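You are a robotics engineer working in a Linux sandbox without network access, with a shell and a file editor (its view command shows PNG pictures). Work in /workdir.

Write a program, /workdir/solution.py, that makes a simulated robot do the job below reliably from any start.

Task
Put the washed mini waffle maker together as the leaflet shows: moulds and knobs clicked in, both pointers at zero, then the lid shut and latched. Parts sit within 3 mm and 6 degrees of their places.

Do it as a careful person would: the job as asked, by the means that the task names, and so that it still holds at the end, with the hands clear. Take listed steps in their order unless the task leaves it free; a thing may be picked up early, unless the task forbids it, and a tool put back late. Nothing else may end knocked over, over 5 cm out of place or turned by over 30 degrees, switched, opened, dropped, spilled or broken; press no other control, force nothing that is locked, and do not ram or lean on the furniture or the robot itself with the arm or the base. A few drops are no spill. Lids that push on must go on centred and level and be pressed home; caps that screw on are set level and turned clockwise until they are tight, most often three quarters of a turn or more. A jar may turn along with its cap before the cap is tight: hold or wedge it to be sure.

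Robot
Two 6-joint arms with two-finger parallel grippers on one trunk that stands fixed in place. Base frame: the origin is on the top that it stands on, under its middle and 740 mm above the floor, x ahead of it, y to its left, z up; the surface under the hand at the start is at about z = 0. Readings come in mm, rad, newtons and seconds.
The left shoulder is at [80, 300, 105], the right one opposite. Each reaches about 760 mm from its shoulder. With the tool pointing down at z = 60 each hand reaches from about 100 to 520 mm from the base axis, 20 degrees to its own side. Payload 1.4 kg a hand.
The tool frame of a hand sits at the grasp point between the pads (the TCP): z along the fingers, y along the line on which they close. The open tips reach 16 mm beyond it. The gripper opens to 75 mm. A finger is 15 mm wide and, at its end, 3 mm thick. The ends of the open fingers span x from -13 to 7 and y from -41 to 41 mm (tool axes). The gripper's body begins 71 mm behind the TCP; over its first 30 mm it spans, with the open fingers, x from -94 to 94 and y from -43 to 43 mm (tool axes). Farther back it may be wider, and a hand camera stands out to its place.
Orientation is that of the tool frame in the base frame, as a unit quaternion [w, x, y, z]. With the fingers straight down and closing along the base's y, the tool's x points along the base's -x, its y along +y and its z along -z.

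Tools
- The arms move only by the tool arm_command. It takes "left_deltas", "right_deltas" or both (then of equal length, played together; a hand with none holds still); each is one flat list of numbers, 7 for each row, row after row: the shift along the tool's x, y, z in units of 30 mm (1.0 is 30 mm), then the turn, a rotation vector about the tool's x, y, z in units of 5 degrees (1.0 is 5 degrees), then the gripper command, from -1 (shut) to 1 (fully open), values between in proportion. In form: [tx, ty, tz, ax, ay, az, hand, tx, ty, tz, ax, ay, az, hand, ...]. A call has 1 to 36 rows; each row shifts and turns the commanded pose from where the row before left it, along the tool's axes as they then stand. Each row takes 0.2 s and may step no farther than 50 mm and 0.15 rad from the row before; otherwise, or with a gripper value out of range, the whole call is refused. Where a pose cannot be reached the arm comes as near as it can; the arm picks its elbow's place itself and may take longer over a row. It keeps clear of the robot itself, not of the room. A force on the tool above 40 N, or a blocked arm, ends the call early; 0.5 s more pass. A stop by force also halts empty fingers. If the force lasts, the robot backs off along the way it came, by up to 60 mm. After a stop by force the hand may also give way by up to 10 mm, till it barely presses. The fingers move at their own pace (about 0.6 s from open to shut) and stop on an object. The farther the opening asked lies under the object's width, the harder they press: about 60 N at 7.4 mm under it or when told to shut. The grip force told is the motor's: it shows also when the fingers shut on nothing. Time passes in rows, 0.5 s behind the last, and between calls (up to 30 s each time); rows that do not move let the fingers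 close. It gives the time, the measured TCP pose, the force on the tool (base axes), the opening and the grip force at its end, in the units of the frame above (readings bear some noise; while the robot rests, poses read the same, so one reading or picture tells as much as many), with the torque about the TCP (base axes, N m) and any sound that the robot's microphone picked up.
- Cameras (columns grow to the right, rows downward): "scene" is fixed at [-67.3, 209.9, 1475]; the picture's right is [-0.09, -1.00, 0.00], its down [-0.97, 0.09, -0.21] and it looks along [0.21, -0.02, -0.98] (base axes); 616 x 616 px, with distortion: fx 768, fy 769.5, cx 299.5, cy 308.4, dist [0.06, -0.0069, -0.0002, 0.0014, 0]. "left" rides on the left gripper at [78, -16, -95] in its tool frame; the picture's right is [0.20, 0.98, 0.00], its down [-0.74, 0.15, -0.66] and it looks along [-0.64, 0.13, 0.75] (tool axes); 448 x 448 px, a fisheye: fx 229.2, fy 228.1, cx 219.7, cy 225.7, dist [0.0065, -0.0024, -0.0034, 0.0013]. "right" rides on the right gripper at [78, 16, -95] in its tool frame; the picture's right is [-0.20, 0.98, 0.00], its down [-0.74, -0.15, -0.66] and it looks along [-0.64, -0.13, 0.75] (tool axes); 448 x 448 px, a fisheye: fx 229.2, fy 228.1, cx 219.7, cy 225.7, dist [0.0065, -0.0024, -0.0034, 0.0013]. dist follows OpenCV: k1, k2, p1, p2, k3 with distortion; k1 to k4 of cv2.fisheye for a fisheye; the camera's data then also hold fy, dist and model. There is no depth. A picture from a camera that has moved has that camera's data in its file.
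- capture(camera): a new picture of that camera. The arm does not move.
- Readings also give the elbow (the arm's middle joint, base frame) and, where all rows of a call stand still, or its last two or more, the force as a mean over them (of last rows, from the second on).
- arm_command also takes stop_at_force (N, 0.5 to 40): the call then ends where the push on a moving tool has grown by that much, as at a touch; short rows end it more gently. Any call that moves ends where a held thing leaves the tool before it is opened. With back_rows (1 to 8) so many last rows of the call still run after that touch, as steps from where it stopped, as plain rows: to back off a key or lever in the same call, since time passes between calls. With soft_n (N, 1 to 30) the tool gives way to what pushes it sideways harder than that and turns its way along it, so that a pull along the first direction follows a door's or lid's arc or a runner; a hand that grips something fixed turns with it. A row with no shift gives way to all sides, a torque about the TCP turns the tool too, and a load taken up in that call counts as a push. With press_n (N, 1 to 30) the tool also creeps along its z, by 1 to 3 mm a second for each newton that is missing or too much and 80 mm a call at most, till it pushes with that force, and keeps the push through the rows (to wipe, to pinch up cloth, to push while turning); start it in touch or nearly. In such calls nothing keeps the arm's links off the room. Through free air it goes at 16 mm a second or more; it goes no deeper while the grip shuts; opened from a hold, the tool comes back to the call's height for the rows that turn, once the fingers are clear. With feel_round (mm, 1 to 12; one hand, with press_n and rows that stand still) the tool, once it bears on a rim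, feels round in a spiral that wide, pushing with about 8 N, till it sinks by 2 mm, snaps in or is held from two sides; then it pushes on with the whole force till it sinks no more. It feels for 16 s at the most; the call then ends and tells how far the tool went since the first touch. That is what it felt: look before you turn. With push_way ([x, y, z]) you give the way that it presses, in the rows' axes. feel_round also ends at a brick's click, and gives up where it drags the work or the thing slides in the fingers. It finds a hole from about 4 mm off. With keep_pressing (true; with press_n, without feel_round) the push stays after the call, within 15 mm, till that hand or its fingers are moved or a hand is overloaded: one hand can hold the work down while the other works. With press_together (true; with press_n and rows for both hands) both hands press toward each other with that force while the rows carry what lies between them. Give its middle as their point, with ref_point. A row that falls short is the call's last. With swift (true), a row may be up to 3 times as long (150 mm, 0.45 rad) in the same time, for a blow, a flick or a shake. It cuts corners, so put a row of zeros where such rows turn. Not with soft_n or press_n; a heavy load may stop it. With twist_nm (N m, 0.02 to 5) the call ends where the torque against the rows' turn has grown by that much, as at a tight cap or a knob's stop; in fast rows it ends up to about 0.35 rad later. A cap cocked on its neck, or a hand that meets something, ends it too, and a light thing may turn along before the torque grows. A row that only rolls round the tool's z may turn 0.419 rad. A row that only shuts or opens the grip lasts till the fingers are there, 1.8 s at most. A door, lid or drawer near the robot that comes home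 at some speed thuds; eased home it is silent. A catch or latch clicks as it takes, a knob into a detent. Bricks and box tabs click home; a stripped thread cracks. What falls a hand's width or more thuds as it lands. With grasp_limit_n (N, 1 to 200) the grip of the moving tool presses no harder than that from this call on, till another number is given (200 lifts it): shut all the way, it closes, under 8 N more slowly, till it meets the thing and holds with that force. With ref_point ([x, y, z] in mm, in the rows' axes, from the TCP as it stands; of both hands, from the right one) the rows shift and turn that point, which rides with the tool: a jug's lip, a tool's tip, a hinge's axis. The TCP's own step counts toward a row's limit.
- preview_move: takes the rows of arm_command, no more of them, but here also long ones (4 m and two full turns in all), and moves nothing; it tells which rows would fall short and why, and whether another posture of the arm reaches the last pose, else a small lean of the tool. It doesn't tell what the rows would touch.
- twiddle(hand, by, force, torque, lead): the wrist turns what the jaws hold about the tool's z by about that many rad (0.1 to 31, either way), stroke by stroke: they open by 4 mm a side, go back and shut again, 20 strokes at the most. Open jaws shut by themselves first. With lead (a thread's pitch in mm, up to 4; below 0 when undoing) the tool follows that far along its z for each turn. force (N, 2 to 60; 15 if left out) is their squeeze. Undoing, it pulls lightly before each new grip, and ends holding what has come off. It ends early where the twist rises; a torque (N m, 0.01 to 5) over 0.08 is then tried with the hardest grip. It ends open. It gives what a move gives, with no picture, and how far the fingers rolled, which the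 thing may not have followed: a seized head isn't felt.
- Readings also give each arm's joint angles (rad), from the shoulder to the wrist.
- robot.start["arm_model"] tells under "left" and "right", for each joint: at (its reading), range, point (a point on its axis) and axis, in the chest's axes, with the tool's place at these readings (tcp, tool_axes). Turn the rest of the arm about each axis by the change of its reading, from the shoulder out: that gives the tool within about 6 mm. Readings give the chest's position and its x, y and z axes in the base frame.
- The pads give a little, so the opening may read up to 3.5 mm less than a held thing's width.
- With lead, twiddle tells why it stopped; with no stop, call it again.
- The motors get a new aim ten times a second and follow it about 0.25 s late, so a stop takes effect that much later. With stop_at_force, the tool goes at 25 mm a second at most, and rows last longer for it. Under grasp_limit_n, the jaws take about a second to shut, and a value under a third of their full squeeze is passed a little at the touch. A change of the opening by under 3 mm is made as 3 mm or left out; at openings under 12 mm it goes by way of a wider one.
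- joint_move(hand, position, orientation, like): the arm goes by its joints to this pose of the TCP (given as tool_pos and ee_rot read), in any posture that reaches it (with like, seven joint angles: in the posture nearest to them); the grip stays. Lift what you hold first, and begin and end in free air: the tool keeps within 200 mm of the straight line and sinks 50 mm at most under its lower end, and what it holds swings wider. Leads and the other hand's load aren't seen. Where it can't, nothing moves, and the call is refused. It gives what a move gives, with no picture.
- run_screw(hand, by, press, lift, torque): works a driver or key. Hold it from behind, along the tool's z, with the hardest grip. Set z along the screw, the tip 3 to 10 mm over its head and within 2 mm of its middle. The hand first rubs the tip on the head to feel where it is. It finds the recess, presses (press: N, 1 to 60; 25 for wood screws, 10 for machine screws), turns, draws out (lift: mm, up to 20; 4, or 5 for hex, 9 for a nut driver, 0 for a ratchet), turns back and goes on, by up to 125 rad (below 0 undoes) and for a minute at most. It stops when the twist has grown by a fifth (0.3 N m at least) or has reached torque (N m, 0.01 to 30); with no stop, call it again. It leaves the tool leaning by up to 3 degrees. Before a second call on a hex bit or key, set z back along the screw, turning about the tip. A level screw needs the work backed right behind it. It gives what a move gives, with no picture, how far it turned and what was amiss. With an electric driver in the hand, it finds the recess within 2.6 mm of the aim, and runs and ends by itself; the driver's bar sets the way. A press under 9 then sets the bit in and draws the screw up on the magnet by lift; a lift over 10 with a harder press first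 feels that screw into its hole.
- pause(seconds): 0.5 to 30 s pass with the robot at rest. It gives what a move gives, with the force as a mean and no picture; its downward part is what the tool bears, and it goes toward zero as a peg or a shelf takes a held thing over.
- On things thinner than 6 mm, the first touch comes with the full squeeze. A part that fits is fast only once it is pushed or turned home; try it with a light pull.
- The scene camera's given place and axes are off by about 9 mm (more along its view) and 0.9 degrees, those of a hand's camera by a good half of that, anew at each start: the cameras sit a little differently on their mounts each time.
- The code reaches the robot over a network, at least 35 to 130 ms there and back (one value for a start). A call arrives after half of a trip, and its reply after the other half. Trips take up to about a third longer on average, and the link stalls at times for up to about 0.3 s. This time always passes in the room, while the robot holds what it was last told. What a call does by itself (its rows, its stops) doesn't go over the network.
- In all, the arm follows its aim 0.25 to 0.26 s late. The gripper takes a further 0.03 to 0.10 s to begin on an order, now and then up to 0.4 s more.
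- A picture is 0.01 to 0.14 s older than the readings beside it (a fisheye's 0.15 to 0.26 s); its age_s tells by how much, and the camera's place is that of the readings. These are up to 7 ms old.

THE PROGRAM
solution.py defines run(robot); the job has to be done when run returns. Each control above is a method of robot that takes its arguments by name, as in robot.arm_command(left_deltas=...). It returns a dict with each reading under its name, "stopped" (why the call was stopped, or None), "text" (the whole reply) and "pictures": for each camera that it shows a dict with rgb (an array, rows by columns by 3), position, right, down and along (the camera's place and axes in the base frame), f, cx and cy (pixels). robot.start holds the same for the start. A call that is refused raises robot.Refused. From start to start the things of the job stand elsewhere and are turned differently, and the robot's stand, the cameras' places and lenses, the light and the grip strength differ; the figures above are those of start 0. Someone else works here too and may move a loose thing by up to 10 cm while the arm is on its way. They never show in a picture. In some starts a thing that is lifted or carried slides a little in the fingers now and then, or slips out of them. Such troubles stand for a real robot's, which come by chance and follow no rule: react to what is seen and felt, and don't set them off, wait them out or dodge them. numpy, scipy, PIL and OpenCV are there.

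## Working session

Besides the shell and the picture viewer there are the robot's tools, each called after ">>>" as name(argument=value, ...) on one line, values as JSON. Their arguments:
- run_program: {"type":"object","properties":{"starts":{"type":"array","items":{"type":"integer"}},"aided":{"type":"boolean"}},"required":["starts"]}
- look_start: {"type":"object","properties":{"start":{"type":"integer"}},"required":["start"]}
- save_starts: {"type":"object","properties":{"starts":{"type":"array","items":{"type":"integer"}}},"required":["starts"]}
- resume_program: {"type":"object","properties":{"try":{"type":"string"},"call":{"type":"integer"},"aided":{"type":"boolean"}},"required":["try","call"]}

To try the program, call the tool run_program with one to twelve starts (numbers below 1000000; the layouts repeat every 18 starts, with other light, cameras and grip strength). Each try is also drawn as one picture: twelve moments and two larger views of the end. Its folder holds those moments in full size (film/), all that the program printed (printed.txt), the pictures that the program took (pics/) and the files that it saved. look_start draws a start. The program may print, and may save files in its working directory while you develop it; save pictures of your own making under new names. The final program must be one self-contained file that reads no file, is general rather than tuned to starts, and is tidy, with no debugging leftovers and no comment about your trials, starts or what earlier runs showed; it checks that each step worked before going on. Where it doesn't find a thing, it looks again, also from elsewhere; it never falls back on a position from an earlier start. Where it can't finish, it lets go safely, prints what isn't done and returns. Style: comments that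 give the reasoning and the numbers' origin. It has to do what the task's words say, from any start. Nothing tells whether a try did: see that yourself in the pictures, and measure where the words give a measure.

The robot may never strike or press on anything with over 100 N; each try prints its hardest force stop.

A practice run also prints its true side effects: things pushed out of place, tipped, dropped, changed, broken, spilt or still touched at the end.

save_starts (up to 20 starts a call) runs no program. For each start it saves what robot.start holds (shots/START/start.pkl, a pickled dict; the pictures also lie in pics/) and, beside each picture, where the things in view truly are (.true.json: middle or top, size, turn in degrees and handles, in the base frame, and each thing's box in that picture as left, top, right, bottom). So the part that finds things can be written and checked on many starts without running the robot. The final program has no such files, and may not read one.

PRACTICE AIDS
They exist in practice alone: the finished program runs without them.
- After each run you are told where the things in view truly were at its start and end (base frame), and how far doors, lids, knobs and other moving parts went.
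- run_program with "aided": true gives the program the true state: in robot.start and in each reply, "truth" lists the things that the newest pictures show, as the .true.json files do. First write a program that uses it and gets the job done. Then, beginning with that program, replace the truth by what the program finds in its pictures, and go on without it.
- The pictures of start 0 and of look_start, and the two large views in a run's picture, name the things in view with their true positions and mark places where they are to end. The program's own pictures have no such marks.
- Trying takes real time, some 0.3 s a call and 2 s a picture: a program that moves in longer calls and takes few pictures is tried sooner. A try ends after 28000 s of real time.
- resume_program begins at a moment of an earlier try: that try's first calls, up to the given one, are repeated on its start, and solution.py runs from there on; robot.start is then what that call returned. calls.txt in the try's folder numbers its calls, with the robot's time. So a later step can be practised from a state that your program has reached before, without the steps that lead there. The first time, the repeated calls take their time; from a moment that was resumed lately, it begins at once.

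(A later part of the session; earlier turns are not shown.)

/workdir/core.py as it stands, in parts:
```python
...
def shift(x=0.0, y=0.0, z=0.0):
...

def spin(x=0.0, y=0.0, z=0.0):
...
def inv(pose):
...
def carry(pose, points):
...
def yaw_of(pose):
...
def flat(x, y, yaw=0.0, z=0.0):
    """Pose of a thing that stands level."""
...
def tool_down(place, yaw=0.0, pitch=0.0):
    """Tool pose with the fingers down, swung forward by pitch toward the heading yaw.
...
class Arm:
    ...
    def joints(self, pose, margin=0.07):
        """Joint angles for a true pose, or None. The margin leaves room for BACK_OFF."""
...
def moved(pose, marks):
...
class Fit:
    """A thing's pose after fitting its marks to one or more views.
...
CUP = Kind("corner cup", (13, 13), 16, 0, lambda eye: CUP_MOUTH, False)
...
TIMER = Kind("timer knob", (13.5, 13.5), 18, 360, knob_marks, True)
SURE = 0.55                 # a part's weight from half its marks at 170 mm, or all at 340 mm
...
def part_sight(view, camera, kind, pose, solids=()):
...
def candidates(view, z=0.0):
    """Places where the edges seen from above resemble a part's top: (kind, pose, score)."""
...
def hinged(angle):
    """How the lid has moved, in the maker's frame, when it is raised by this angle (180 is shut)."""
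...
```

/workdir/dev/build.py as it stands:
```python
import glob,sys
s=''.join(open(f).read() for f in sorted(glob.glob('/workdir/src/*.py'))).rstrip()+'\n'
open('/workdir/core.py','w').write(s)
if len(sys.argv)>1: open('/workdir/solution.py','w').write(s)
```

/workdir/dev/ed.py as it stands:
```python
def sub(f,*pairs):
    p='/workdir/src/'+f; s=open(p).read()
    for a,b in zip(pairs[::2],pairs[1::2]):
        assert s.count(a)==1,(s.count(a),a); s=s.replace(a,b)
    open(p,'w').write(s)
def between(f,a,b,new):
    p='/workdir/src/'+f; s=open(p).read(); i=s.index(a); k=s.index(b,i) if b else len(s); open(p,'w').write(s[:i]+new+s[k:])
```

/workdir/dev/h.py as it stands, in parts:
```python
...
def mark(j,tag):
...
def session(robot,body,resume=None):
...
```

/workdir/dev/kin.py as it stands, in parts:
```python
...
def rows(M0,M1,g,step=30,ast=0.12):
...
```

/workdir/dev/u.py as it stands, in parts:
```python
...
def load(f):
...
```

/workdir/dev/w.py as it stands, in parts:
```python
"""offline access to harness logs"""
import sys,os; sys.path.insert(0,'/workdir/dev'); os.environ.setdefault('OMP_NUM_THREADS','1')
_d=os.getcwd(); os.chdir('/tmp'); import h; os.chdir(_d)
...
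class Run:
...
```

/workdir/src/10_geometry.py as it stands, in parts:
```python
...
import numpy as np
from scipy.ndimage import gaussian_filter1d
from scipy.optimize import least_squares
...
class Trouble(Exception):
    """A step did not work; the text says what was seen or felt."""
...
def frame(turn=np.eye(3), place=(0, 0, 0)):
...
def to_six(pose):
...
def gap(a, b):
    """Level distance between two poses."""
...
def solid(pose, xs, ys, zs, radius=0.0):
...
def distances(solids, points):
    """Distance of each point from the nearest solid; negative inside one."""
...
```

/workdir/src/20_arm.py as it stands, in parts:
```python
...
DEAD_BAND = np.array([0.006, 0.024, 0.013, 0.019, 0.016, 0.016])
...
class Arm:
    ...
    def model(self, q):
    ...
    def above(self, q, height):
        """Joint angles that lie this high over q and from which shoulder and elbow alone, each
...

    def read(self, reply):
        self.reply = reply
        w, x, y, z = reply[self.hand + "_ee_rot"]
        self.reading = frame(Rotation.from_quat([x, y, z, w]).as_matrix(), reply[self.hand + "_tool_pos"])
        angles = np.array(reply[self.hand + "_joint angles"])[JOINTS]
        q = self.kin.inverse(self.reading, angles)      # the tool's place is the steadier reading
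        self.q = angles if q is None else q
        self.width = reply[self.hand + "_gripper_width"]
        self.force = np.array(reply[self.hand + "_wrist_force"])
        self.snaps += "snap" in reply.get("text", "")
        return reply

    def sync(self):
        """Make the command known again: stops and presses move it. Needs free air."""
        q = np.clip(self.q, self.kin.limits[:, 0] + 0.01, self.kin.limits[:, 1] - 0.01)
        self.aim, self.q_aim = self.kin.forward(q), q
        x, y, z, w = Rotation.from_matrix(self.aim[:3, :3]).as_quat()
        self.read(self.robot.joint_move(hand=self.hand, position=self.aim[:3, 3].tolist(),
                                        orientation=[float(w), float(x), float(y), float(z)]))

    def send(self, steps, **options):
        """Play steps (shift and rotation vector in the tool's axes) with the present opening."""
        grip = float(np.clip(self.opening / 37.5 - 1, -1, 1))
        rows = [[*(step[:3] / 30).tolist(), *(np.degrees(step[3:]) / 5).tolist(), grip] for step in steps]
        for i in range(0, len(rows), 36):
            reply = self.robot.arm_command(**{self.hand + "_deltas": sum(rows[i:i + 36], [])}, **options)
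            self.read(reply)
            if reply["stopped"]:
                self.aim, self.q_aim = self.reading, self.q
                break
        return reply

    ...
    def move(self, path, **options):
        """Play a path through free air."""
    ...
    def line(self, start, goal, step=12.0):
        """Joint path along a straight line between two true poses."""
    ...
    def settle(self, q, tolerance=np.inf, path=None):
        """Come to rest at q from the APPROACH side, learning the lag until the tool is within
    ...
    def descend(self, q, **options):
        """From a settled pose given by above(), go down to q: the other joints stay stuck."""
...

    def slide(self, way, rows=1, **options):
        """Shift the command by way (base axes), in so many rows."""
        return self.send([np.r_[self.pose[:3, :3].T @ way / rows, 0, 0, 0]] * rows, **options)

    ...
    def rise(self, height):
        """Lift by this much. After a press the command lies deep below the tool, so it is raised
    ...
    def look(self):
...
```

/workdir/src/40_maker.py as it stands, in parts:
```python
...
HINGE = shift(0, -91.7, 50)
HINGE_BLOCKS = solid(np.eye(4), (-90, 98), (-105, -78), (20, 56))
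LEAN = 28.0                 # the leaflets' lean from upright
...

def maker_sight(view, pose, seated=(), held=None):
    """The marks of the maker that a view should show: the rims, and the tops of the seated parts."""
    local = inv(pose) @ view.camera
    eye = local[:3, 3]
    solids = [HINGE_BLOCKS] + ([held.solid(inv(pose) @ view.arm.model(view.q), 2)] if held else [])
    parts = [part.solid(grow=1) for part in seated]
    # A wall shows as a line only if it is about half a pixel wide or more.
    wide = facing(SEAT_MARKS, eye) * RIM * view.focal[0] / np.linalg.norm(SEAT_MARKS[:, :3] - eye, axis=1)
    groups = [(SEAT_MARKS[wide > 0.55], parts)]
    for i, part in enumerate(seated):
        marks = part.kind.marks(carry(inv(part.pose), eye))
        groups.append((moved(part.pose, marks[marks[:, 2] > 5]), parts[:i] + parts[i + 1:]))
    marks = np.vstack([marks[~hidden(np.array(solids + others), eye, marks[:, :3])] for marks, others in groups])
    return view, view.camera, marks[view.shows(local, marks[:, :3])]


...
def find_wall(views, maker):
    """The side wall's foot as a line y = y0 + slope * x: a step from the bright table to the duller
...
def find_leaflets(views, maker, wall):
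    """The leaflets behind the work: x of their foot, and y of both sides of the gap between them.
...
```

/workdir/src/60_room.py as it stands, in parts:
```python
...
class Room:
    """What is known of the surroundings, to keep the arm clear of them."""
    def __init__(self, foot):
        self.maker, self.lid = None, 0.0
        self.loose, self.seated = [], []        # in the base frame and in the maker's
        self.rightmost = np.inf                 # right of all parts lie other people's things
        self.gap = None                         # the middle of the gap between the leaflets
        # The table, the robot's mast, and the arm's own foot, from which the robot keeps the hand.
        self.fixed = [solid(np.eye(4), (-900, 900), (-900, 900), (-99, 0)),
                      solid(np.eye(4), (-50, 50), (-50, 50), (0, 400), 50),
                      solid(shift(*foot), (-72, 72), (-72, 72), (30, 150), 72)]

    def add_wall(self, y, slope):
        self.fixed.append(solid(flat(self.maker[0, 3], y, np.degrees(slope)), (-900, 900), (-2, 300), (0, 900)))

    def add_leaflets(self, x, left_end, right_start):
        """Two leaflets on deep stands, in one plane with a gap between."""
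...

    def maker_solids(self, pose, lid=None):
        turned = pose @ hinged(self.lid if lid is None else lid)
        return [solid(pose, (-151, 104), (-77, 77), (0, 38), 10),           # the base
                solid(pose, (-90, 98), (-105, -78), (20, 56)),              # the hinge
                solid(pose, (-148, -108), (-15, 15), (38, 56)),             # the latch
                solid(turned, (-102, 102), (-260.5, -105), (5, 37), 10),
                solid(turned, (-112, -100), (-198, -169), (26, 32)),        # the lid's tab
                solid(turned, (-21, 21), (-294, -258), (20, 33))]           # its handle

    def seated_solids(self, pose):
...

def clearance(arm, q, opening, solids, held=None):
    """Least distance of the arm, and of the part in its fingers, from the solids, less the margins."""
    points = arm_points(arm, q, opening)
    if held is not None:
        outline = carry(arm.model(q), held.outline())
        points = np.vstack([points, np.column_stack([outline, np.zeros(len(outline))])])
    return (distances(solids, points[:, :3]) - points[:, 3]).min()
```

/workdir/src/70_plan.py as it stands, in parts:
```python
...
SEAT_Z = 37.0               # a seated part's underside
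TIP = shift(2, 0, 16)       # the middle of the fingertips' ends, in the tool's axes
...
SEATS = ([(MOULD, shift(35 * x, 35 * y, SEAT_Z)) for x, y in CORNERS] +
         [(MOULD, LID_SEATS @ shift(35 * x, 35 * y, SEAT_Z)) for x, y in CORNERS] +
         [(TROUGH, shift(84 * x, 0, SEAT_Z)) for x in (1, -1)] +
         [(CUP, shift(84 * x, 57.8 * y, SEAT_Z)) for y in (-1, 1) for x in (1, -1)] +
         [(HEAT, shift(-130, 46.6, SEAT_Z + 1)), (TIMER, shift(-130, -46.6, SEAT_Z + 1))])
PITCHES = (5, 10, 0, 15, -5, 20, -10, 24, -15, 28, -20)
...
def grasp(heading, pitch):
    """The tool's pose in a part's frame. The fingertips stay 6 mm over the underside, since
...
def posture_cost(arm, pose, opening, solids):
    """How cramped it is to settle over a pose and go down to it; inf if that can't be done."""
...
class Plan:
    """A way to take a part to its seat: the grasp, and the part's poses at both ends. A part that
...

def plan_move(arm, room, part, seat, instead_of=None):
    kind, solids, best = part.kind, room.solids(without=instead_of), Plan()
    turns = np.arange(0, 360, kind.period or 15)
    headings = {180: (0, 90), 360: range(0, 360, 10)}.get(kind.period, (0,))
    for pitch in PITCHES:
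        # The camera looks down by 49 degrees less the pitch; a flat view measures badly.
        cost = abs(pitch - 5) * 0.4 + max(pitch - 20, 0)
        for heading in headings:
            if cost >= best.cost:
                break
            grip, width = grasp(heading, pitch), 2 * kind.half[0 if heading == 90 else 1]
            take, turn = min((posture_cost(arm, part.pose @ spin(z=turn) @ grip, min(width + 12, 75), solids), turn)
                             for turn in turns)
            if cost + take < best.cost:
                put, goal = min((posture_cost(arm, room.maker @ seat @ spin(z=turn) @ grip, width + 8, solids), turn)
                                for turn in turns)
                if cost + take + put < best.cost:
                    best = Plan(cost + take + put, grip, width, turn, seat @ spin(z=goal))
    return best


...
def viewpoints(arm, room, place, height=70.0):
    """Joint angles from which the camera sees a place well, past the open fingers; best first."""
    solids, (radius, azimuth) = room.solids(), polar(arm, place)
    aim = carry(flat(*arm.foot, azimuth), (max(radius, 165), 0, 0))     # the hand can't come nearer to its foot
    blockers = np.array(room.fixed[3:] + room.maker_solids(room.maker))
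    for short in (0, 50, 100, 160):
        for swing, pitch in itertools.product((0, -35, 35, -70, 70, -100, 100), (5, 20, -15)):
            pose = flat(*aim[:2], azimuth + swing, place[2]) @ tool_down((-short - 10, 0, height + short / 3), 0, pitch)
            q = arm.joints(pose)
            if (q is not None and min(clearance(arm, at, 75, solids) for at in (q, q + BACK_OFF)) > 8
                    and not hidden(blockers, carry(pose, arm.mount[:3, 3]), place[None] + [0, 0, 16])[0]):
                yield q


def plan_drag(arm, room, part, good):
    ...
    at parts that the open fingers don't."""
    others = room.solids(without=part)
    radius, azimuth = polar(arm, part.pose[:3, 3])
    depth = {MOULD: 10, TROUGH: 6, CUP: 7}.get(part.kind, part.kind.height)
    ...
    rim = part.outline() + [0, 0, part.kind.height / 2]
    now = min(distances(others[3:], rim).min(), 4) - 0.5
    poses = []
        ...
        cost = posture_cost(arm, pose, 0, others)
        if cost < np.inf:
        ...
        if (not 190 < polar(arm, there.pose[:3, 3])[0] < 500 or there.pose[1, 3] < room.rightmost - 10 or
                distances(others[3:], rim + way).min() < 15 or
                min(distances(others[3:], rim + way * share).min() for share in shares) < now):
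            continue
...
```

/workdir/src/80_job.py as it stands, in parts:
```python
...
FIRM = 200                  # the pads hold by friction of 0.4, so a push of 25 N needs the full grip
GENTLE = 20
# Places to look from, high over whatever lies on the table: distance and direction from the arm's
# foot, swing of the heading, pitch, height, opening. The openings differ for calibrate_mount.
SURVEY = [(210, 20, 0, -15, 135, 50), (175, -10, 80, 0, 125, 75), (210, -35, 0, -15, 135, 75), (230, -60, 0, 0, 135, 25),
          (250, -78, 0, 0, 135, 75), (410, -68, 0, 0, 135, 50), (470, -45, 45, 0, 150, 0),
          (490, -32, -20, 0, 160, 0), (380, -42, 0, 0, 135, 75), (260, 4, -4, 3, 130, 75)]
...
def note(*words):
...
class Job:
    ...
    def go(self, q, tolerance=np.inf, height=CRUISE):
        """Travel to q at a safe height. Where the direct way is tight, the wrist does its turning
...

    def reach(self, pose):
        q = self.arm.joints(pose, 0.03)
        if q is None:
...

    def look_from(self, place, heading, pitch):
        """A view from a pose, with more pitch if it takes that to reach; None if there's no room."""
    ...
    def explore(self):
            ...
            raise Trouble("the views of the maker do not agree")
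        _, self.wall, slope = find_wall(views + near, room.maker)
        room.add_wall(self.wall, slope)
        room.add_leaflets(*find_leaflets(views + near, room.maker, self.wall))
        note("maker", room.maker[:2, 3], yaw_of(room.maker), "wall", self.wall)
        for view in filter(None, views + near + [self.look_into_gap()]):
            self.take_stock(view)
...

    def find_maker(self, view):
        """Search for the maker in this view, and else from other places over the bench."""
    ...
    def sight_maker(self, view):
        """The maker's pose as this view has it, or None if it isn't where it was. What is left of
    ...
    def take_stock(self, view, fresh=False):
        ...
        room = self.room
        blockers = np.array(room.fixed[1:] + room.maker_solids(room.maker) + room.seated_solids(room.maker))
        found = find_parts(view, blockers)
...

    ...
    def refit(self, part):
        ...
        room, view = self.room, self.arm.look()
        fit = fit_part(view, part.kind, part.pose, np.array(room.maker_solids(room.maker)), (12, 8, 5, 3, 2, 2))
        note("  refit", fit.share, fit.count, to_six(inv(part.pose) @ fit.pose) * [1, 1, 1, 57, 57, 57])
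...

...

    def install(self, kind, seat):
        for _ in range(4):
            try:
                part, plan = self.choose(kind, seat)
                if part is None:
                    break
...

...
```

```bash
cd /workdir && cat runs/023_start29/printed.txt | cut -c1-180 | head -40;  cat runs/024_start29/printed.txt | cut -c1-180 | head -40; cat runs/028_start27/notes.txt | tail -20 | cut -c1-200
```

```text
30.0 
10 y 1.2 r -0.6 a 0.1 [ 2.1  0.  -4.9] 30.0 
15 y 1.2 r 0.2 a 6.8 [ 1.9  0.5 -7.8] 30.0 
15 y 1.0 r -0.1 a 11.7 [ 0.6  0.3 -7.2] 30.0 
15 y 0.9 r 0.1 a 15.3 [-0.8 -0.4 -8.5] 30.0 
15 y 0.4 r 0.2 a 16.9 [-0.7  0.6 -6.5] 30.0 
20 y 0.8 r 0.8 a 27.1 [-0.2  1.1 -7.9] 30.0 
16 y 0.8 r 0.8 a 28.9 [-3.1 -1.  -6.7] 30.0 
21 y 0.6 r 1.3 a 39.3 [-2.6 -2.1 -7.6] 30.0 
17 y 0.5 r 1.0 a 40.5 [-4.3 -1.  -5. ] 30.0 
22 y 0.7 r 1.4 a 49.7 [-4.9 -2.5 -6.1] 30.0 
22 y 0.2 r 1.7 a 57.3 [-5.9 -2.3 -3.8] 30.0 
22 y 0.5 r 1.9 a 63.5 [-7.3 -0.7 -1.2] 30.0 
22 y 0.4 r 2.1 a 70.5 [-6.9 -1.1 -0.1] 30.0 
22 y 0.4 r 2.2 a 81.6 [-7.9 -1.1  1.1] 30.0 
18 y 0.5 r 2.0 a 82.2 [-11.   -0.4   4. ] 30.0 
23 y 0.5 r 1.8 a 82.2 [-15.4  -0.9   5. ] 30.0 
28 y 0.5 r 1.7 a 81.4 [-17.2  -0.3   7.8] 30.0 
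33 y 0.5 r 1.6 a 80.7 [-18.   -0.4   8.5] 30.0 
38 y 0.3 r 1.5 a 79.6 [-20.2   0.5   9.3] 30.0 
43 y 0.3 r 1.4 a 78.9 [-21.5  -0.7   7.9] 30.0 
48 y 0.5 r 1.1 a 78.1 [-21.6   0.8   9.1] 30.0 
53 y 0.5 r 1.0 a 77.3 [-22.6   1.   10.5] 30.0 
58 y 0.6 r 0.9 a 76.7 [-23.4   0.2   9. ] 30.3 
63 y -1.0 r 0.3 a 83.2 [-19.8  -0.6   8.8] 30.3 
63 y -0.9 r -0.1 a 83.6 [-24.1   1.3  13.4] 30.3 
68 y -0.9 r -0.3 a 83.5 [-27.1   0.9  14.8] 30.0 
[3.3 3.4 1.6] 
[{'name': 'mini waffle maker', 'centre': [386.0, 477.0, 28.0], 'size': [177.0, 256.0, 55.0], 'yaw': -92.0, 'tilt': 0, 'foot_top_z': [0.0, 56.0]}]
-135 [-138.3   -2.5   67.2] [-1.8 -0.7 -0.6] 
-129 [-132.1   -5.1   68.1] [-2.8  0.  -0.5] 
-123 [-126.9   -5.1   67.3] [-3.  -1.7  1.9] 
-117 [-126.3   -6.1   63.3] [-4.3 -1.3  1. ] 
-111 [-125.3   -7.3   58.6] [-6.1 -1.1 -0.3] 
-105 [-124.8   -8.8   54.8] [-6.2 -1.5 -1. ] 
-99 [-124.    -9.2   51.4] [-8.8 -1.2 -0.3] 
-93 [-123.3   -8.7   49.6] [-12.5  -2.3   1.9] 
-87 [-122.8   -8.7   46.1] [-13.4  -2.1   0.7] 
-81 [-122.2  -10.5   41.7] [-14.5  -1.7   1.9] 
```

```bash
cd /workdir && cat > dev/t36.py <<'E'
from w import *
import json
R=Run('027_start27'); v=R[len(R)-1]; j=v.job; arm=j.arm
print(arm.kin.limits.T)
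for s in range(18):
    T=[t for f in glob.glob(f'shots/{s}/*.true.json')+glob.glob(f'shots/{s}/pics/*.true.json') for t in (lambda d:d if isinstance(d,list) else d.get('things',[]))(json.load(open(f)))]
    m=[t for t in T if t['name']=='mini waffle maker'][0]; M=flat(*m['centre'][:2],m['yaw']+90)@shift(23,11)
    near={(t['name'],tuple(carry(inv(M),t['centre'])[:2].round())) for t in T if 'maker' not in t['name'] and abs(carry(inv(M),t['centre'])[0])<70 and carry(inv(M),t['centre'])[1]>-345}
    print(s,M[:2,3].round(),yaw_of(M).round(),[(n,int(a),int(b)) for n,(a,b) in near])
def G(t,p,d): return hinged(t)@shift(0,-283,25)@spin(z=-d)@tool_down((0,0,0),90,p+t)@shift(3,0,-2)
for M in (flat(410,485,-2),flat(360,480,8),flat(460,490,-10)):
  print(M[:2,3])
  for p in (-45,-30,0,30,45,55,65):
    row=[]
    for t in range(0,181,15):
        row.append(next((d for d in range(0,40,2) if arm.joints(M@G(t,p,d),0.03) is not None or arm.joints(M@G(t,p,-d),0.03) is not None),99))
    print(p,row)
E
python dev/t36.py
```

```text
[[-2.58 -1.54  0.42 -1.54  0.03 -2.06]
 [ 3.02  2.06  3.05  1.54  3.11  2.06]]
0 [405. 523.] -2.0 [('mini mould', 22, -338), ('corner cup', -36, -340)]
1 [406. 405.] 8.0 [('mini mould', -31, -319)]
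2 [380. 412.] 9.0 [('mini mould', -9, -328)]
3 [413. 518.] -3.0 [('corner cup', -14, -303)]
4 [412. 427.] 3.0 [('corner cup', 13, -319)]
5 [383. 428.] 3.0 [('corner cup', 24, -297)]
6 [405. 498.] -2.0 [('mini mould', 15, -335)]
7 [375. 404.] 9.0 [('corner cup', 68, -337)]
8 [396. 493.] 6.0 []
9 [396. 496.] -2.0 []
10 [394. 424.] 2.0 [('corner cup', 58, -308)]
11 [411. 487.] -2.0 [('corner cup', 46, -321), ('corner cup', -28, -301)]
12 [387. 507.] 13.0 [('corner cup', 7, -324)]
13 [419. 403.] 2.0 [('corner cup', -37, -311)]
14 [414. 482.] 0.0 []
15 [374. 523.] 6.0 [('mini mould', -8, -329)]
16 [414. 418.] -2.0 []
17 [403. 422.] 5.0 [('corner cup', 8, -331), ('corner cup', -65, -302)]
[410. 485.]
-45 [0, 0, 0, 99, 99, 99, 99, 99, 99, 99, 99, 99, 99]
-30 [0, 0, 0, 0, 20, 26, 30, 32, 34, 34, 36, 38, 99]
0 [0, 0, 0, 2, 10, 14, 18, 20, 20, 22, 22, 22, 18]
30 [0, 0, 4, 10, 12, 14, 14, 12, 8, 0, 0, 0, 0]
45 [6, 8, 12, 14, 16, 16, 14, 10, 0, 0, 0, 0, 0]
55 [14, 16, 18, 20, 20, 20, 16, 8, 0, 0, 0, 0, 0]
65 [24, 26, 28, 32, 32, 32, 24, 12, 0, 0, 0, 0, 0]
[360. 480.]
-45 [0, 0, 0, 0, 12, 28, 32, 34, 36, 34, 34, 34, 32]
-30 [0, 0, 0, 0, 6, 18, 22, 26, 26, 28, 28, 26, 24]
0 [0, 0, 0, 2, 10, 14, 16, 18, 16, 16, 12, 0, 0]
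30 [6, 8, 10, 16, 18, 18, 18, 16, 10, 0, 0, 0, 0]
45 [18, 20, 22, 24, 26, 26, 24, 20, 10, 0, 0, 0, 0]
55 [26, 28, 34, 38, 99, 99, 99, 99, 20, 0, 0, 0, 0]
65 [34, 38, 99, 99, 99, 99, 99, 99, 36, 0, 0, 0, 0]
[460. 490.]
-45 [0, 0, 0, 99, 99, 99, 99, 99, 99, 99, 99, 99, 99]
-30 [0, 0, 0, 28, 36, 38, 99, 99, 99, 99, 99, 99, 99]
0 [0, 0, 0, 4, 12, 18, 20, 24, 26, 30, 36, 99, 99]
30 [0, 0, 0, 6, 8, 10, 10, 12, 10, 8, 0, 0, 0]
45 [0, 0, 4, 8, 8, 8, 8, 4, 0, 0, 0, 0, 0]
55 [4, 4, 8, 10, 10, 10, 6, 0, 0, 0, 0, 0, 0]
65 [12, 14, 14, 14, 14, 12, 4, 0, 0, 0, 0, 0, 0]
```

```bash
cd /workdir && cp -r src /tmp/src_bak1 && cat > /tmp/e1.py <<'E'
import sys; sys.path.insert(0,'/workdir/dev')
from ed import *
sub('60_room.py',
'''        # The table, the robot's mast, and the arm's own foot, from which the robot keeps the hand.
        self.fixed = [solid(np.eye(4), (-900, 900), (-900, 900), (-99, 0)),
                      solid(np.eye(4), (-50, 50), (-50, 50), (0, 400), 50),
                      solid(shift(*foot), (-72, 72), (-72, 72), (30, 150), 72)]
''','''        self.wall = None                        # y of the side wall
        # The robot's mast, and the plate and the housing of the arm's own foot.
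        self.fixed = [solid(np.eye(4), (-50, 50), (-50, 50), (0, 400), 50),
                      solid(shift(*foot), (-35, 35), (-100, 100), (0, 5)),
                      solid(shift(*foot), (-40, 40), (-40, 40), (0, 110), 40)]
        # The table, and the zone round the foot in which the robot refuses to have its hand.
        self.barred = [solid(np.eye(4), (-900, 900), (-900, 900), (-99, 0)),
                       solid(shift(*foot), (-72, 72), (-72, 72), (30, 150), 72)]
''',
'''    def add_wall(self, y, slope):
''','''    def add_wall(self, y, slope):
        self.wall = y
''')
between('60_room.py','    def maker_solids(self','def clearance','''    def maker_solids(self):
        pose, turned = self.maker, self.maker @ hinged(self.lid)
        return [solid(pose, (-151, 104), (-77, 77), (0, 38), 10),           # the base
                solid(pose, (-90, 98), (-105, -78), (20, 56)),              # the hinge
                solid(pose, (-148, -108), (-15, 15), (38, 56)),             # the latch
                solid(turned, (-102, 102), (-260.5, -105), (5, 37), 10),
                solid(turned, (-112, -100), (-198, -169), (26, 32)),        # the lid's tab
                solid(turned, (-21, 21), (-294, -258), (20, 33))]           # its handle

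    def standing(self):
        """All but the loose parts."""
        if self.maker is None:
            return np.array(self.fixed)
        seated = [part.solid(self.maker @ hinged(self.lid if part.pose[1, 3] < HINGE[1, 3] else 0))
                  for part in self.seated]
        return np.array(self.fixed + self.maker_solids() + seated)

    def things(self, without=None):
        loose = [part.solid() for part in self.loose if part is not without and part.weight > SURE]
        return np.vstack([self.standing(), *loose])

    def solids(self, without=None):
        return np.vstack([self.barred, self.things(without)])


''')
sub('70_plan.py',
'''[(CUP, shift(84 * x, 57.8 * y, SEAT_Z)) for y in (-1, 1) for x in (1, -1)]''','''[(CUP, shift(84 * x, 57.8 * y, SEAT_Z)) for y in (-1, 1) for x in (-y, y)]''',
'''blockers = np.array(room.fixed[3:] + room.maker_solids(room.maker))''','''blockers = room.standing()''',
'''    others = room.solids(without=part)
''','''    others, things = room.solids(without=part), room.things(without=part)
''','min(distances(others[3:], rim).min(), 4)','min(distances(things, rim).min(), 4)',
'distances(others[3:], rim + way).min() < 15','distances(things, rim + way).min() < 15',
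'distances(others[3:], rim + way * share)','distances(things, rim + way * share)',
'''def plan_move(arm, room, part, seat, instead_of=None):
    kind, solids, best = part.kind, room.solids(without=instead_of), Plan()
    turns = np.arange(0, 360, kind.period or 15)
    headings = {180: (0, 90), 360: range(0, 360, 10)}.get(kind.period, (0,))
    for pitch in PITCHES:
        # The camera looks down by 49 degrees less the pitch; a flat view measures badly.
        cost = abs(pitch - 5) * 0.4 + max(pitch - 20, 0)
        for heading in headings:
            if cost >= best.cost:
                break
            grip, width = grasp(heading, pitch), 2 * kind.half[0 if heading == 90 else 1]
            take, turn = min((posture_cost(arm, part.pose @ spin(z=turn) @ grip, min(width + 12, 75), solids), turn)
                             for turn in turns)
            if cost + take < best.cost:
                put, goal = min((posture_cost(arm, room.maker @ seat @ spin(z=turn) @ grip, width + 8, solids), turn)
                                for turn in turns)
                if cost + take + put < best.cost:
                    best = Plan(cost + take + put, grip, width, turn, seat @ spin(z=goal))
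    return best
''','''def grasps(kind):
    """The ways to hold a part: cost, grasp, and the part's width between the pads."""
    for pitch in PITCHES:
        for heading in {180: (0, 90), 360: range(0, 360, 10)}.get(kind.period, (0,)):
            # The camera looks down by 49 degrees less the pitch; a flat view measures badly.
            yield abs(pitch - 5) * 0.4 + max(pitch - 20, 0), grasp(heading, pitch), 2 * kind.half[int(heading != 90)]


def best_turn(arm, kind, pose, grip, opening, solids):
    """The least posture cost among the turns that leave a part looking the same, and that turn."""
    return min((posture_cost(arm, pose @ spin(z=turn) @ grip, opening, solids), turn)
               for turn in range(0, 360, kind.period or 15))


def plan_move(arm, room, part, seat, instead_of=None):
    kind, solids, best = part.kind, room.solids(without=instead_of), Plan()
    for cost, grip, width in grasps(kind):
        if cost < best.cost:
            take, turn = best_turn(arm, kind, part.pose, grip, min(width + 12, 75), solids)
            if cost + take < best.cost:
                put, goal = best_turn(arm, kind, room.maker @ seat, grip, width + 8, solids)
                if cost + take + put < best.cost:
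                    best = Plan(cost + take + put, grip, width, turn, seat @ spin(z=goal))
    return best


def cramped(arm, room, kind, seat):
    """Whether the wall leaves no grasp that sets a part into this seat with a good view of it."""
    solids = np.vstack([room.barred, room.standing()])
    return not any(best_turn(arm, kind, room.maker @ seat, grip, width + 8, solids)[0] < np.inf
                   for cost, grip, width in grasps(kind) if cost < 7)
''')
open('/workdir/src/70_plan.py','a').write('''
def handle_grasp(angle, pitch, skew=0.0):
    """The tool's pose in the maker's frame when it pinches the sides of the lid's handle, which
    swivels between the pads as the lid rises by angle."""
    return hinged(angle) @ shift(0, -283, 25) @ spin(z=-skew) @ tool_down((0, 0, 0), 90, pitch + angle) @ shift(3, 0, -2)


def plan_lid(arm, room):
    """Joint path that carries the handle over the hinge, as far as the wall lets the hand follow."""
    angles = np.r_[0:169:6, 172, 175, 177, 179, 180]
    # The hand leans back to keep its body off the wall; beyond 28 degrees its camera meets the lid.
    pitches = np.interp(angles, (0, 45, 75, 120, 165, 180), (5, 0, 30, 43, 43, 28))

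    def joints(i, skew, margin):
        return arm.joints(room.maker @ handle_grasp(angles[i], pitches[i], skew), margin)

    # High up the wrist can't point straight down, so the pads stand a little askew on the handle.
    skews = [next((skew for skew in range(0, 40, 2) if joints(i, skew, 0.04) is not None), 0) for i in range(len(angles))]
    skews = gaussian_filter1d(maximum_filter1d(np.array(skews, float), 3), 1.0)
    path = []
    for i, skew in enumerate(skews):
        q = joints(i, skew, -0.05)
        if q is None or clearance(arm, q, 42, np.array(room.fixed)) < -3:
            break
        path.append(q)
    return path, angles[max(len(path) - 1, 0)]


def flap_grasp(angle):
    """The tool's pose in the maker's frame when its tips pinch the sides of the latch's flap. The
    pitch keeps the fingers' sloping fronts off the shut lid."""
    return tool_down(carry(LATCH @ spin(y=angle), (-30, 0, 4)), 0, 38) @ shift(-2, 0, -10)

''')
sub('10_geometry.py','from scipy.ndimage import gaussian_filter1d','from scipy.ndimage import gaussian_filter1d, maximum_filter1d')
sub('40_maker.py','HINGE_BLOCKS = ','LATCH = shift(-114.5, 0, 45.5)      # the hinge of the latch\'s flap, which lies open toward -x\nHINGE_BLOCKS = ',
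'''def maker_sight(view, pose, seated=(), held=None):
    """The marks of the maker that a view should show: the rims, and the tops of the seated parts."""
''','''def maker_sight(view, pose, seated=(), held=None):
    """The marks of the open maker that a view should show: the rims, and the tops of the seated parts."""
''')
sub('20_arm.py',
'''        self.read(self.robot.joint_move(hand=self.hand, position=self.aim[:3, 3].tolist(),
                                        orientation=[float(w), float(x), float(y), float(z)]))
''','''        self.call("joint_move", hand=self.hand, position=self.aim[:3, 3].tolist(),
                  orientation=[float(w), float(x), float(y), float(z)])
''',
'''            reply = self.robot.arm_command(**{self.hand + "_deltas": sum(rows[i:i + 36], [])}, **options)
            self.read(reply)
''','''            reply = self.call("arm_command", **{self.hand + "_deltas": sum(rows[i:i + 36], [])}, **options)
''',
'''    def read(self, reply):
''','''    def call(self, control, **arguments):
        try:
            return self.read(getattr(self.robot, control)(**arguments))
        except self.robot.Refused as refusal:
            raise Trouble("the robot refused a move: %s" % refusal)

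    def read(self, reply):
''',
'''    def slide(self, way, rows=1''','''    def follow(self, path, slack=10.0):
        """Go along a joint path under a load; yields after each call how far the tool trails (mm).
        The soft joints give way to the load, so the command is put ahead by what they trailed.
        While the tool trails by more than slack, a point is tried again."""
        lead, last = np.zeros(6), self.q
        for q in path:
            friction, last = DEAD_BAND * np.tanh((q - last) / 0.004), q
            for _ in range(3):
                self.move(list(np.linspace(self.q_aim, q + friction + lead, 4)[1:]))
                lead = np.clip(0.95 * lead + 0.6 * (q - self.q), -0.2, 0.2)
                trail = np.linalg.norm(self.pose[:3, 3] - self.model(q)[:3, 3])
                yield trail
                if trail < slack:
                    break

    def slide(self, way, rows=1''')
sub('80_job.py',
'''        _, self.wall, slope = find_wall(views + near, room.maker)
        room.add_wall(self.wall, slope)
        room.add_leaflets(*find_leaflets(views + near, room.maker, self.wall))
        note("maker", room.maker[:2, 3], yaw_of(room.maker), "wall", self.wall)
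''','''        room.add_wall(*find_wall(views + near, room.maker)[1:])
        room.add_leaflets(*find_leaflets(views + near, room.maker, room.wall))
        note("maker", room.maker[:2, 3], yaw_of(room.maker), "wall", room.wall)
''',
'''blockers = np.array(room.fixed[1:] + room.maker_solids(room.maker) + room.seated_solids(room.maker))''','blockers = room.standing()',
'np.array(room.maker_solids(room.maker)), (12','np.array(room.maker_solids()), (12',
'''    def install(self, kind, seat):
        for _ in range(4):
''','''    def install(self, kind, seat):
        if cramped(self.arm, self.room, kind, seat):
            self.make_room()
        for _ in range(4):
''')
open('/workdir/src/85_lid.py','w').write('''    # ---- the lid and the latch

    def pinch(self, grip, width, play, force):
        """Take hold of the maker with the tool at this pose in its frame."""
        arm, room = self.arm, self.room
        arm.opening = width + play
        self.go(arm.above(self.reach(room.maker @ grip), 35), 3)
        for _ in range(3):
            before = room.maker
            q = self.reach(self.locate(arm.look()) @ grip)
            if gap(before @ grip, room.maker @ grip) < 10:
                break
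            self.go(arm.above(q, 35), 3)
        arm.settle(arm.above(q, 25), 1)
        if arm.descend(q)["stopped"]:
            raise Trouble("the fingers met something at the maker")
        arm.grip(0, 6, grasp_limit_n=force)
        note("pinch", arm.width, to_six(inv(room.maker @ grip) @ arm.pose) * [1, 1, 1, 57, 57, 57])
        if abs(arm.width - width) > 3:
            raise Trouble("the fingers closed to %.1f mm on the maker, not to %d" % (arm.width, width))

    def locate(self, view):
        """The maker's pose from a close view; if it isn't where it was, it is searched for."""
        room = self.room
        if room.lid:
            return self.sight_knobs(view)
        maker = self.sight_maker(view)
        if maker is None:
            maker = room.maker = self.find_maker(view)
        return maker

    def sight_knobs(self, view):
        """The pose of the shut maker, whose lid hides the seats, from its two knobs."""
        room = self.room
        knobs = [part for part in room.seated if part.kind.period == 360]
        span = gap(knobs[0].pose, knobs[1].pose)

        def sights(pose):
            marks = np.vstack([moved(knob.pose, part_sight(view, view.camera, knob.kind, pose @ knob.pose)[2])
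                               for knob in knobs])
            return [(view, view.camera, marks)]

        spots = [pose[:3, 3] for kind, pose, _ in candidates(view, knobs[0].pose[2, 3]) if kind is TIMER]
        guesses = [flat(*(a + b)[:2] / 2, np.degrees(np.arctan2(b[0] - a[0], a[1] - b[1]))) @ shift(-knobs[0].pose[0, 3])
                   for a, b in itertools.permutations(spots, 2) if a[1] > b[1] and abs(np.linalg.norm(a - b) - span) < 6]
        fit = max((Fit(sights, guess, (6, 6, 1.5, 0.3, 0.3, 4), (6, 4, 3, 2, 2)) for guess in guesses + [room.maker]),
                  key=lambda fit: fit.count)
        note("  knobs", fit.share, fit.count, len(guesses), to_six(inv(room.maker) @ fit.pose) * [1, 1, 1, 57, 57, 57])
        if fit.share < 0.5 or fit.count < 35:
            raise Trouble("the knobs of the shut maker are not to be seen")
        room.maker = flat(*fit.pose[:2, 3], yaw_of(fit.pose))
        return fit.pose

    def let_go(self, opening):
        """Take the load off the fingers, so that they don't jump, then open them and lift."""
        self.arm.move([(self.arm.q_aim + self.arm.q) / 2, self.arm.q])
        self.arm.grip(opening)

    def make_room(self):
        """Draw the maker from the wall by its handle, till the hand can follow the lid all the way."""
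        arm, room = self.arm, self.room
        length = min(WALL_ROOM - (room.wall - room.maker[1, 3]), MOST_PULL - self.pulled)
        if length < 4:
            return
        self.pinch(handle_grasp(0, 5), 42, 18, LID_GRIP)
        start = arm.pose
        try:
            for trail in arm.follow(arm.line(start, shift(y=-length) @ start, 6.0), 4):
                note("  pull", trail, arm.pose[:3, 3] - start[:3, 3], arm.force)
        finally:
            way = (arm.pose - start)[:2, 3]
            self.pulled, room.maker = self.pulled - way[1], shift(*way) @ room.maker
        self.let_go(60)
        arm.rise(35)
        self.locate(arm.look())

    def shut_lid(self):
        arm, room = self.arm, self.room
        self.make_room()
        self.pinch(handle_grasp(0, 5), 42, 18, LID_GRIP)
        path, last = plan_lid(arm, room)
        note("lid to", last)
        for trail in arm.follow(path[1:]):
            x, y, z = carry(inv(room.maker @ HINGE) @ arm.pose, (-3, 0, 2))
            note("  lid", trail, "a", (np.degrees(np.arctan2(z, -y)) + 97.4) % 360 - 90, "r", np.hypot(y, z) - 192.9, "x", x, arm.force, arm.width)
            if arm.width < 30:
                raise Trouble("the handle slipped from the fingers")
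        room.lid = 180.0
        self.let_go(60)
        arm.rise(35)

    def latch(self):
        arm, room = self.arm, self.room
        view = self.look_from(carry(room.maker, (-165, 0, 110)), yaw_of(room.maker), 10)
        self.locate(view)
        self.pinch(flap_grasp(0), 30, 12, 30)
        for trail in arm.follow([self.reach(room.maker @ flap_grasp(angle)) for angle in range(8, 81, 8)], 4):
            x, y, z = carry(inv(room.maker @ LATCH) @ arm.pose, (2, 0, 10))
            note("  flap", trail, "a", np.degrees(np.arctan2(z, -x)) - 7.6, "r", np.hypot(x, z) - 30.3, "y", y, arm.force, arm.width)
        self.let_go(44)
        arm.look()
        arm.move(arm.line(arm.pose, arm.pose @ shift(z=-45)))
        arm.look()
        arm.opening = 0
        poses = [room.maker @ tool_down((x, 0, 69), 0, 50) @ inv(TIP) for x in range(-142, -117, 3)]
        arm.settle(self.reach(poses[0]), 1.5)
        for trail in arm.follow([self.reach(pose) for pose in poses[1:]], 10):
            note("  push", trail, carry(inv(room.maker) @ arm.pose, TIP[:3, 3]), arm.force)
        self.let_go(0)
        arm.move(arm.line(arm.pose, arm.pose @ shift(z=-45)))
        arm.opening = 75
        self.locate(self.look_from(carry(room.maker, (-165, 0, 110)), yaw_of(room.maker), 10))
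        self.look_from(carry(room.maker, (-125, 40, 135)), yaw_of(room.maker) + 80, 10)


''')
sub('80_job.py','GENTLE = 20\n','''GENTLE = 20
LID_GRIP = 30
WALL_ROOM = 156.0           # from the maker's middle: what the hand needs to ease the lid home
MOST_PULL = 38.0            # the maker may not end 50 mm from where it stood
''')
s=open('/workdir/src/80_job.py').read().rstrip()+'\n\n'; open('/workdir/src/80_job.py','w').write(s)
E
python /tmp/e1.py && python dev/build.py && cat > solution.py <<'E'
import sys; sys.path.insert(0,'/workdir/dev')
from h import *
def body(j):
    j.explore(); mark(j,'x')
    for k,s in SEATS[-2:]:
        j.install(k,s); mark(j,k.name)
    j.room.loose=[p for p in j.room.loose]
    j.shut_lid(); mark(j,'lid')
    j.latch(); mark(j,'latch')
def run(robot): session(robot,body)
E
cat > dev/t37.py <<'E'
from w import *
R=Run('027_start27'); v=R[len(R)-1]; j=v.job; arm=j.arm
for M,w in ((flat(405,485,-2),640),(flat(375,370,9),520),(flat(419,370,2),515),(flat(387,470,13),620),(flat(374,490,6),640)):
    room=Room(arm.foot); room.maker=M; room.add_wall(w,0); room.add_leaflets(M[0,3]+125,250,30)
    p,last=plan_lid(arm,room); print(M[:2,3],w-M[1,3],last,len(p),np.abs(np.diff(p,axis=0)).max(0).round(2)*100,[arm.joints(M@flap_grasp(a),.03) is not None for a in (0,40,80)],arm.joints(M@tool_down((-140,0,69),0,50)@inv(TIP)) is not None)
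E
python dev/t37.py
```

```text
[405. 485.] 155.0 179 33 [ 5.  4.  7.  9. 11.  9.] [True, True, True] True
[375. 370.] 150.0 66 12 [ 3.  5.  6. 10. 13.  8.] [True, True, True] True
[419. 370.] 145.0 90 16 [ 4.  6.  5.  6. 13.  7.] [True, True, True] True
[387. 470.] 150.0 172 30 [ 6.  6.  8. 11. 12. 23.] [True, True, True] True
[374. 490.] 150.0 175 31 [ 5.  4.  6.  9. 11. 11.] [True, True, True] True
```

```bash
cd /workdir && cat > dev/t37.py <<'E'
from w import *
R=Run('027_start27'); v=R[len(R)-1]; j=v.job; arm=j.arm
for M,w in ((flat(375,370,9),520),(flat(419,370,2),515),(flat(387,470,13),620),(flat(410,490,-3),640)):
    room=Room(arm.foot); room.maker=M; room.add_wall(w,0); room.add_leaflets(M[0,3]+125,250,30)
    print(M[:2,3])
    for p in (-30,-15,0,15,30,45,55):
        row=[]
        for t in range(0,181,15):
            row.append(next((d for d in range(0,40,2) if arm.joints(M@handle_grasp(t,p,d),0.04) is not None),99))
        print(p,row)
E
python dev/t37.py
```

```text
[375. 370.]
-30 [0, 0, 0, 0, 0, 4, 10, 14, 16, 16, 14, 8, 0]
-15 [2, 2, 0, 0, 2, 8, 12, 14, 14, 12, 8, 0, 0]
0 [6, 8, 6, 6, 12, 14, 16, 16, 16, 12, 4, 0, 0]
15 [12, 14, 16, 18, 20, 22, 22, 22, 20, 14, 0, 0, 0]
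30 [20, 24, 28, 32, 99, 99, 99, 99, 99, 24, 0, 0, 0]
45 [30, 36, 99, 99, 99, 99, 99, 99, 99, 99, 0, 0, 0]
55 [38, 99, 99, 99, 99, 99, 99, 99, 99, 99, 99, 0, 0]
[419. 370.]
-30 [0, 0, 0, 0, 0, 10, 14, 18, 18, 20, 18, 16, 12]
-15 [0, 0, 0, 0, 8, 12, 16, 16, 18, 16, 14, 10, 0]
0 [0, 0, 0, 8, 14, 16, 16, 18, 16, 14, 10, 0, 0]
15 [6, 6, 12, 16, 18, 20, 20, 20, 18, 14, 4, 0, 0]
30 [14, 18, 22, 24, 26, 26, 26, 26, 24, 18, 0, 0, 0]
45 [26, 28, 30, 36, 99, 99, 99, 99, 99, 99, 0, 0, 0]
55 [32, 34, 99, 99, 99, 99, 99, 99, 99, 99, 0, 0, 0]
[387. 470.]
-30 [0, 0, 0, 0, 4, 14, 18, 20, 22, 22, 22, 22, 18]
-15 [0, 0, 0, 0, 8, 14, 16, 18, 20, 18, 18, 14, 6]
0 [0, 0, 0, 6, 12, 16, 16, 18, 18, 16, 12, 2, 0]
15 [2, 2, 8, 14, 16, 18, 18, 18, 18, 14, 4, 0, 0]
30 [10, 12, 18, 20, 22, 22, 22, 22, 20, 12, 0, 0, 0]
45 [20, 22, 26, 30, 34, 99, 99, 99, 99, 32, 0, 0, 0]
55 [28, 30, 36, 99, 99, 99, 99, 99, 99, 99, 0, 0, 0]
[410. 490.]
-30 [0, 0, 0, 2, 22, 30, 32, 34, 36, 36, 38, 99, 99]
-15 [0, 0, 0, 2, 14, 20, 24, 26, 28, 30, 32, 34, 99]
0 [0, 0, 0, 2, 10, 16, 18, 20, 22, 24, 24, 26, 30]
15 [0, 0, 0, 6, 10, 14, 14, 16, 16, 14, 10, 0, 0]
30 [0, 0, 4, 8, 12, 12, 12, 12, 8, 0, 0, 0, 0]
45 [6, 6, 10, 14, 14, 14, 12, 8, 0, 0, 0, 0, 0]
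55 [14, 16, 16, 18, 18, 18, 14, 6, 0, 0, 0, 0, 0]
```

```bash
cd /workdir && cat > /tmp/e2.py <<'E'
import sys; sys.path.insert(0,'/workdir/dev')
from ed import *
between('70_plan.py','def plan_lid','def flap_grasp','''def plan_lid(arm, room):
    """Angle, pitch and skew of handle_grasp along the lid's way, as far as the hand has room.
    High up the wrist can't point straight down, so the pads have to stand askew on the handle;
    the pitches are chosen, by dynamic programming, to keep that skew small."""
    ways, step = {pitch: (0.0, []) for pitch in (0, 4, 8)}, 4
    for angle in np.r_[0:169:6, 172, 175, 177, 179, 180]:
        solids, longer = np.array(room.fixed + room.maker_solids(angle)[:-1]), {}
        for pitch in range(min(ways) - 2 * step, max(ways) + 2 * step + 1, step):
            cost, way = min((cost + (pitch - before) ** 2, way) for before, (cost, way) in ways.items()
                            if abs(pitch - before) <= 2 * step) if any(abs(pitch - before) <= 2 * step for before in ways) else (0, None)
            for skew in range(0, 27, 2) if way is not None and -30 < pitch < 50 else ():
                q = arm.joints(room.maker @ handle_grasp(angle, pitch, skew), 0.04)
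                if q is not None:
                    if clearance(arm, q, 42, solids) > -2:
                        longer[pitch] = (cost + skew ** 2, way + [(angle, pitch, skew)])
                    break
        if not longer:
            break
        ways = longer
    way = np.array(min(ways.values())[1], float)
    way[:, 2] = gaussian_filter1d(maximum_filter1d(way[:, 2], 3), 1.0)
    return way


''')
sub('60_room.py','''    def maker_solids(self):
        pose, turned = self.maker, self.maker @ hinged(self.lid)''','''    def maker_solids(self, lid=None):
        pose, turned = self.maker, self.maker @ hinged(self.lid if lid is None else lid)''')
E
python /tmp/e2.py; python dev/build.py; cat > dev/t37.py <<'E'
from w import *
R=Run('027_start27'); v=R[len(R)-1]; j=v.job; arm=j.arm
for M,w in ((flat(375,370,9),520),(flat(419,370,2),515),(flat(387,470,13),620),(flat(410,490,-3),646)):
    room=Room(arm.foot); room.maker=M; room.add_wall(w,0); room.add_leaflets(M[0,3]+125,250,30)
    t0=time.time(); way=plan_lid(arm,room); print(M[:2,3],w-M[1,3],time.time()-t0); print(way.T.round().astype(int))
E
python dev/t37.py
```

```text
[375. 370.] 150.0 3.5331482887268066
[[  0   6  12  18  24  30  36  42  48  54  60  66  72  78  84  90  96 102 108 114 120 126 132 138 144 150 156 162 168 172]
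 [ -4  -8 -12 -16 -20 -24 -28 -28 -28 -28 -28 -28 -28 -28 -28 -28 -24 -20 -16 -12  -8  -4   0   4   8  12  20  28  32  32]
 [  6   5   4   3   2   1   0   0   0   0   1   3   5   8  10  12  13  14  14  14  14  14  13  12   9   6   2   0   0   0]]
[419. 370.] 145.0 5.320897340774536
[[  0   6  12  18  24  30  36  42  48  54  60  66  72  78  84  90  96 102 108 114 120 126 132 138 144 150 156 162 168 172]
 [ -4  -8 -12 -16 -20 -24 -28 -28 -28 -28 -28 -28 -28 -28 -24 -20 -16 -12  -8  -4   0   4   8  12  16  20  24  28  32  32]
 [  0   0   0   0   0   0   0   0   0   2   5   8  11  13  14  15  16  16  16  16  16  16  16  15  13   8   3   1   0   0]]
[387. 470.] 150.0 5.191859722137451
[[  0   6  12  18  24  30  36  42  48  54  60  66  72  78  84  90  96 102 108 114 120 126 132 138 144 150 156 162 168 172]
 [ -4  -8 -12 -16 -20 -24 -24 -24 -24 -24 -24 -24 -20 -16 -12  -8  -4   0   4   8  12  16  20  24  28  28  28  28  32  36]
 [  0   0   0   0   0   0   0   0   2   5   8  11  14  15  16  17  18  18  18  18  17  16  15  13   8   3   1   0   0   0]]
[410. 490.] 156.0 4.702723503112793
[[  0   6  12  18  24  30  36  42  48  54  60  66  72  78  84  90  96 102 108 114 120 126 132 138 144 150 156 162 168 172 175 177]
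 [  8   8   8   8   8   8   8   8  12  16  20  24  28  32  36  40  44  44  44  44  40  36  32  32  32  32  32  32  32  32  32  32]
 [  0   0   0   0   0   1   3   5   8  10  11  12  12  12  12  12  11  10   8   5   3   1   0   0   0   0   0   0   0   0   0   0]]
```

```bash
cd /workdir && cat > /tmp/e2.py <<'E'
import sys; sys.path.insert(0,'/workdir/dev')
from ed import *
between('70_plan.py','    ways, step = ','def flap_grasp','''    ways = {4: (0.0, [])}
    for angle in np.r_[0:169:6, 172, 175, 177, 179, 180]:
        solids, longer = np.array(room.fixed + room.maker_solids(angle)[:-1]), {}
        for pitch in range(-28, 45, 2 if angle > 160 else 4):
            options = [(cost + (pitch - before) ** 2, way) for before, (cost, way) in ways.items() if abs(pitch - before) <= 8]
            for skew in range(0, 27, 2) if options else ():
                q = arm.joints(room.maker @ handle_grasp(angle, pitch, skew), 0.04)
                if q is not None:
                    if clearance(arm, q, 42, solids) > (-4 if angle > 160 else 0):
                        longer[pitch] = (min(options)[0] + skew ** 2, min(options)[1] + [(angle, pitch, skew)])
                    break
        if not longer:
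            break
        ways = longer
    way = np.array(min(ways.values())[1], float).reshape(-1, 3)
    if len(way) < 28:
        raise Trouble("the hand has no room to shut the lid")
    way[:, 2] = gaussian_filter1d(maximum_filter1d(way[:, 2], 3), 1.0)
    return way


''')
sub('85_lid.py','''        self.pinch(handle_grasp(0, 5), 42, 18, LID_GRIP)
        path, last = plan_lid(arm, room)
        note("lid to", last)
        for trail in arm.follow(path[1:]):
''','''        way = plan_lid(arm, room)
        self.pinch(handle_grasp(*way[0]), 42, 18, LID_GRIP)
        note("lid to", way[-1], way[:, 1].min(), way[:, 1].max(), way[:, 2].max())
        for trail in arm.follow([self.reach(room.maker @ handle_grasp(*step), -0.03) for step in way[1:]]):
''')
sub('80_job.py','''    def reach(self, pose):
        q = self.arm.joints(pose, 0.03)''','''    def reach(self, pose, margin=0.03):
        q = self.arm.joints(pose, margin)''')
E
python /tmp/e2.py; python dev/build.py; python dev/t37.py
```

```text
[375. 370.] 150.0 2.968592405319214
[[  0   6  12  18  24  30  36  42  48  54  60  66  72  78  84  90  96 102 108 114 120 126 132 138 144 150 156 162 168 172 175]
 [  4  -4  -8 -12 -16 -20 -24 -28 -28 -28 -28 -28 -28 -28 -28 -28 -24 -20 -16 -12  -8  -4   0   4   8  16  20  24  28  32  32]
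 [  8   7   6   5   3   2   1   0   0   0   1   3   5   8  10  12  13  14  14  14  14  14  13  12   9   6   2   0   0   0   0]]Traceback (most recent call last):
  File "/workdir/dev/t37.py", line 5, in <module>
    t0=time.time(); way=plan_lid(arm,room); print(M[:2,3],w-M[1,3],time.time()-t0); print(way.T.round().astype(int))
                        ~~~~~~~~^^^^^^^^^^
  File "/workdir/core.py", line 1151, in plan_lid
    raise Trouble("the hand has no room to shut the lid")
core.Trouble: the hand has no room to shut the lid
```

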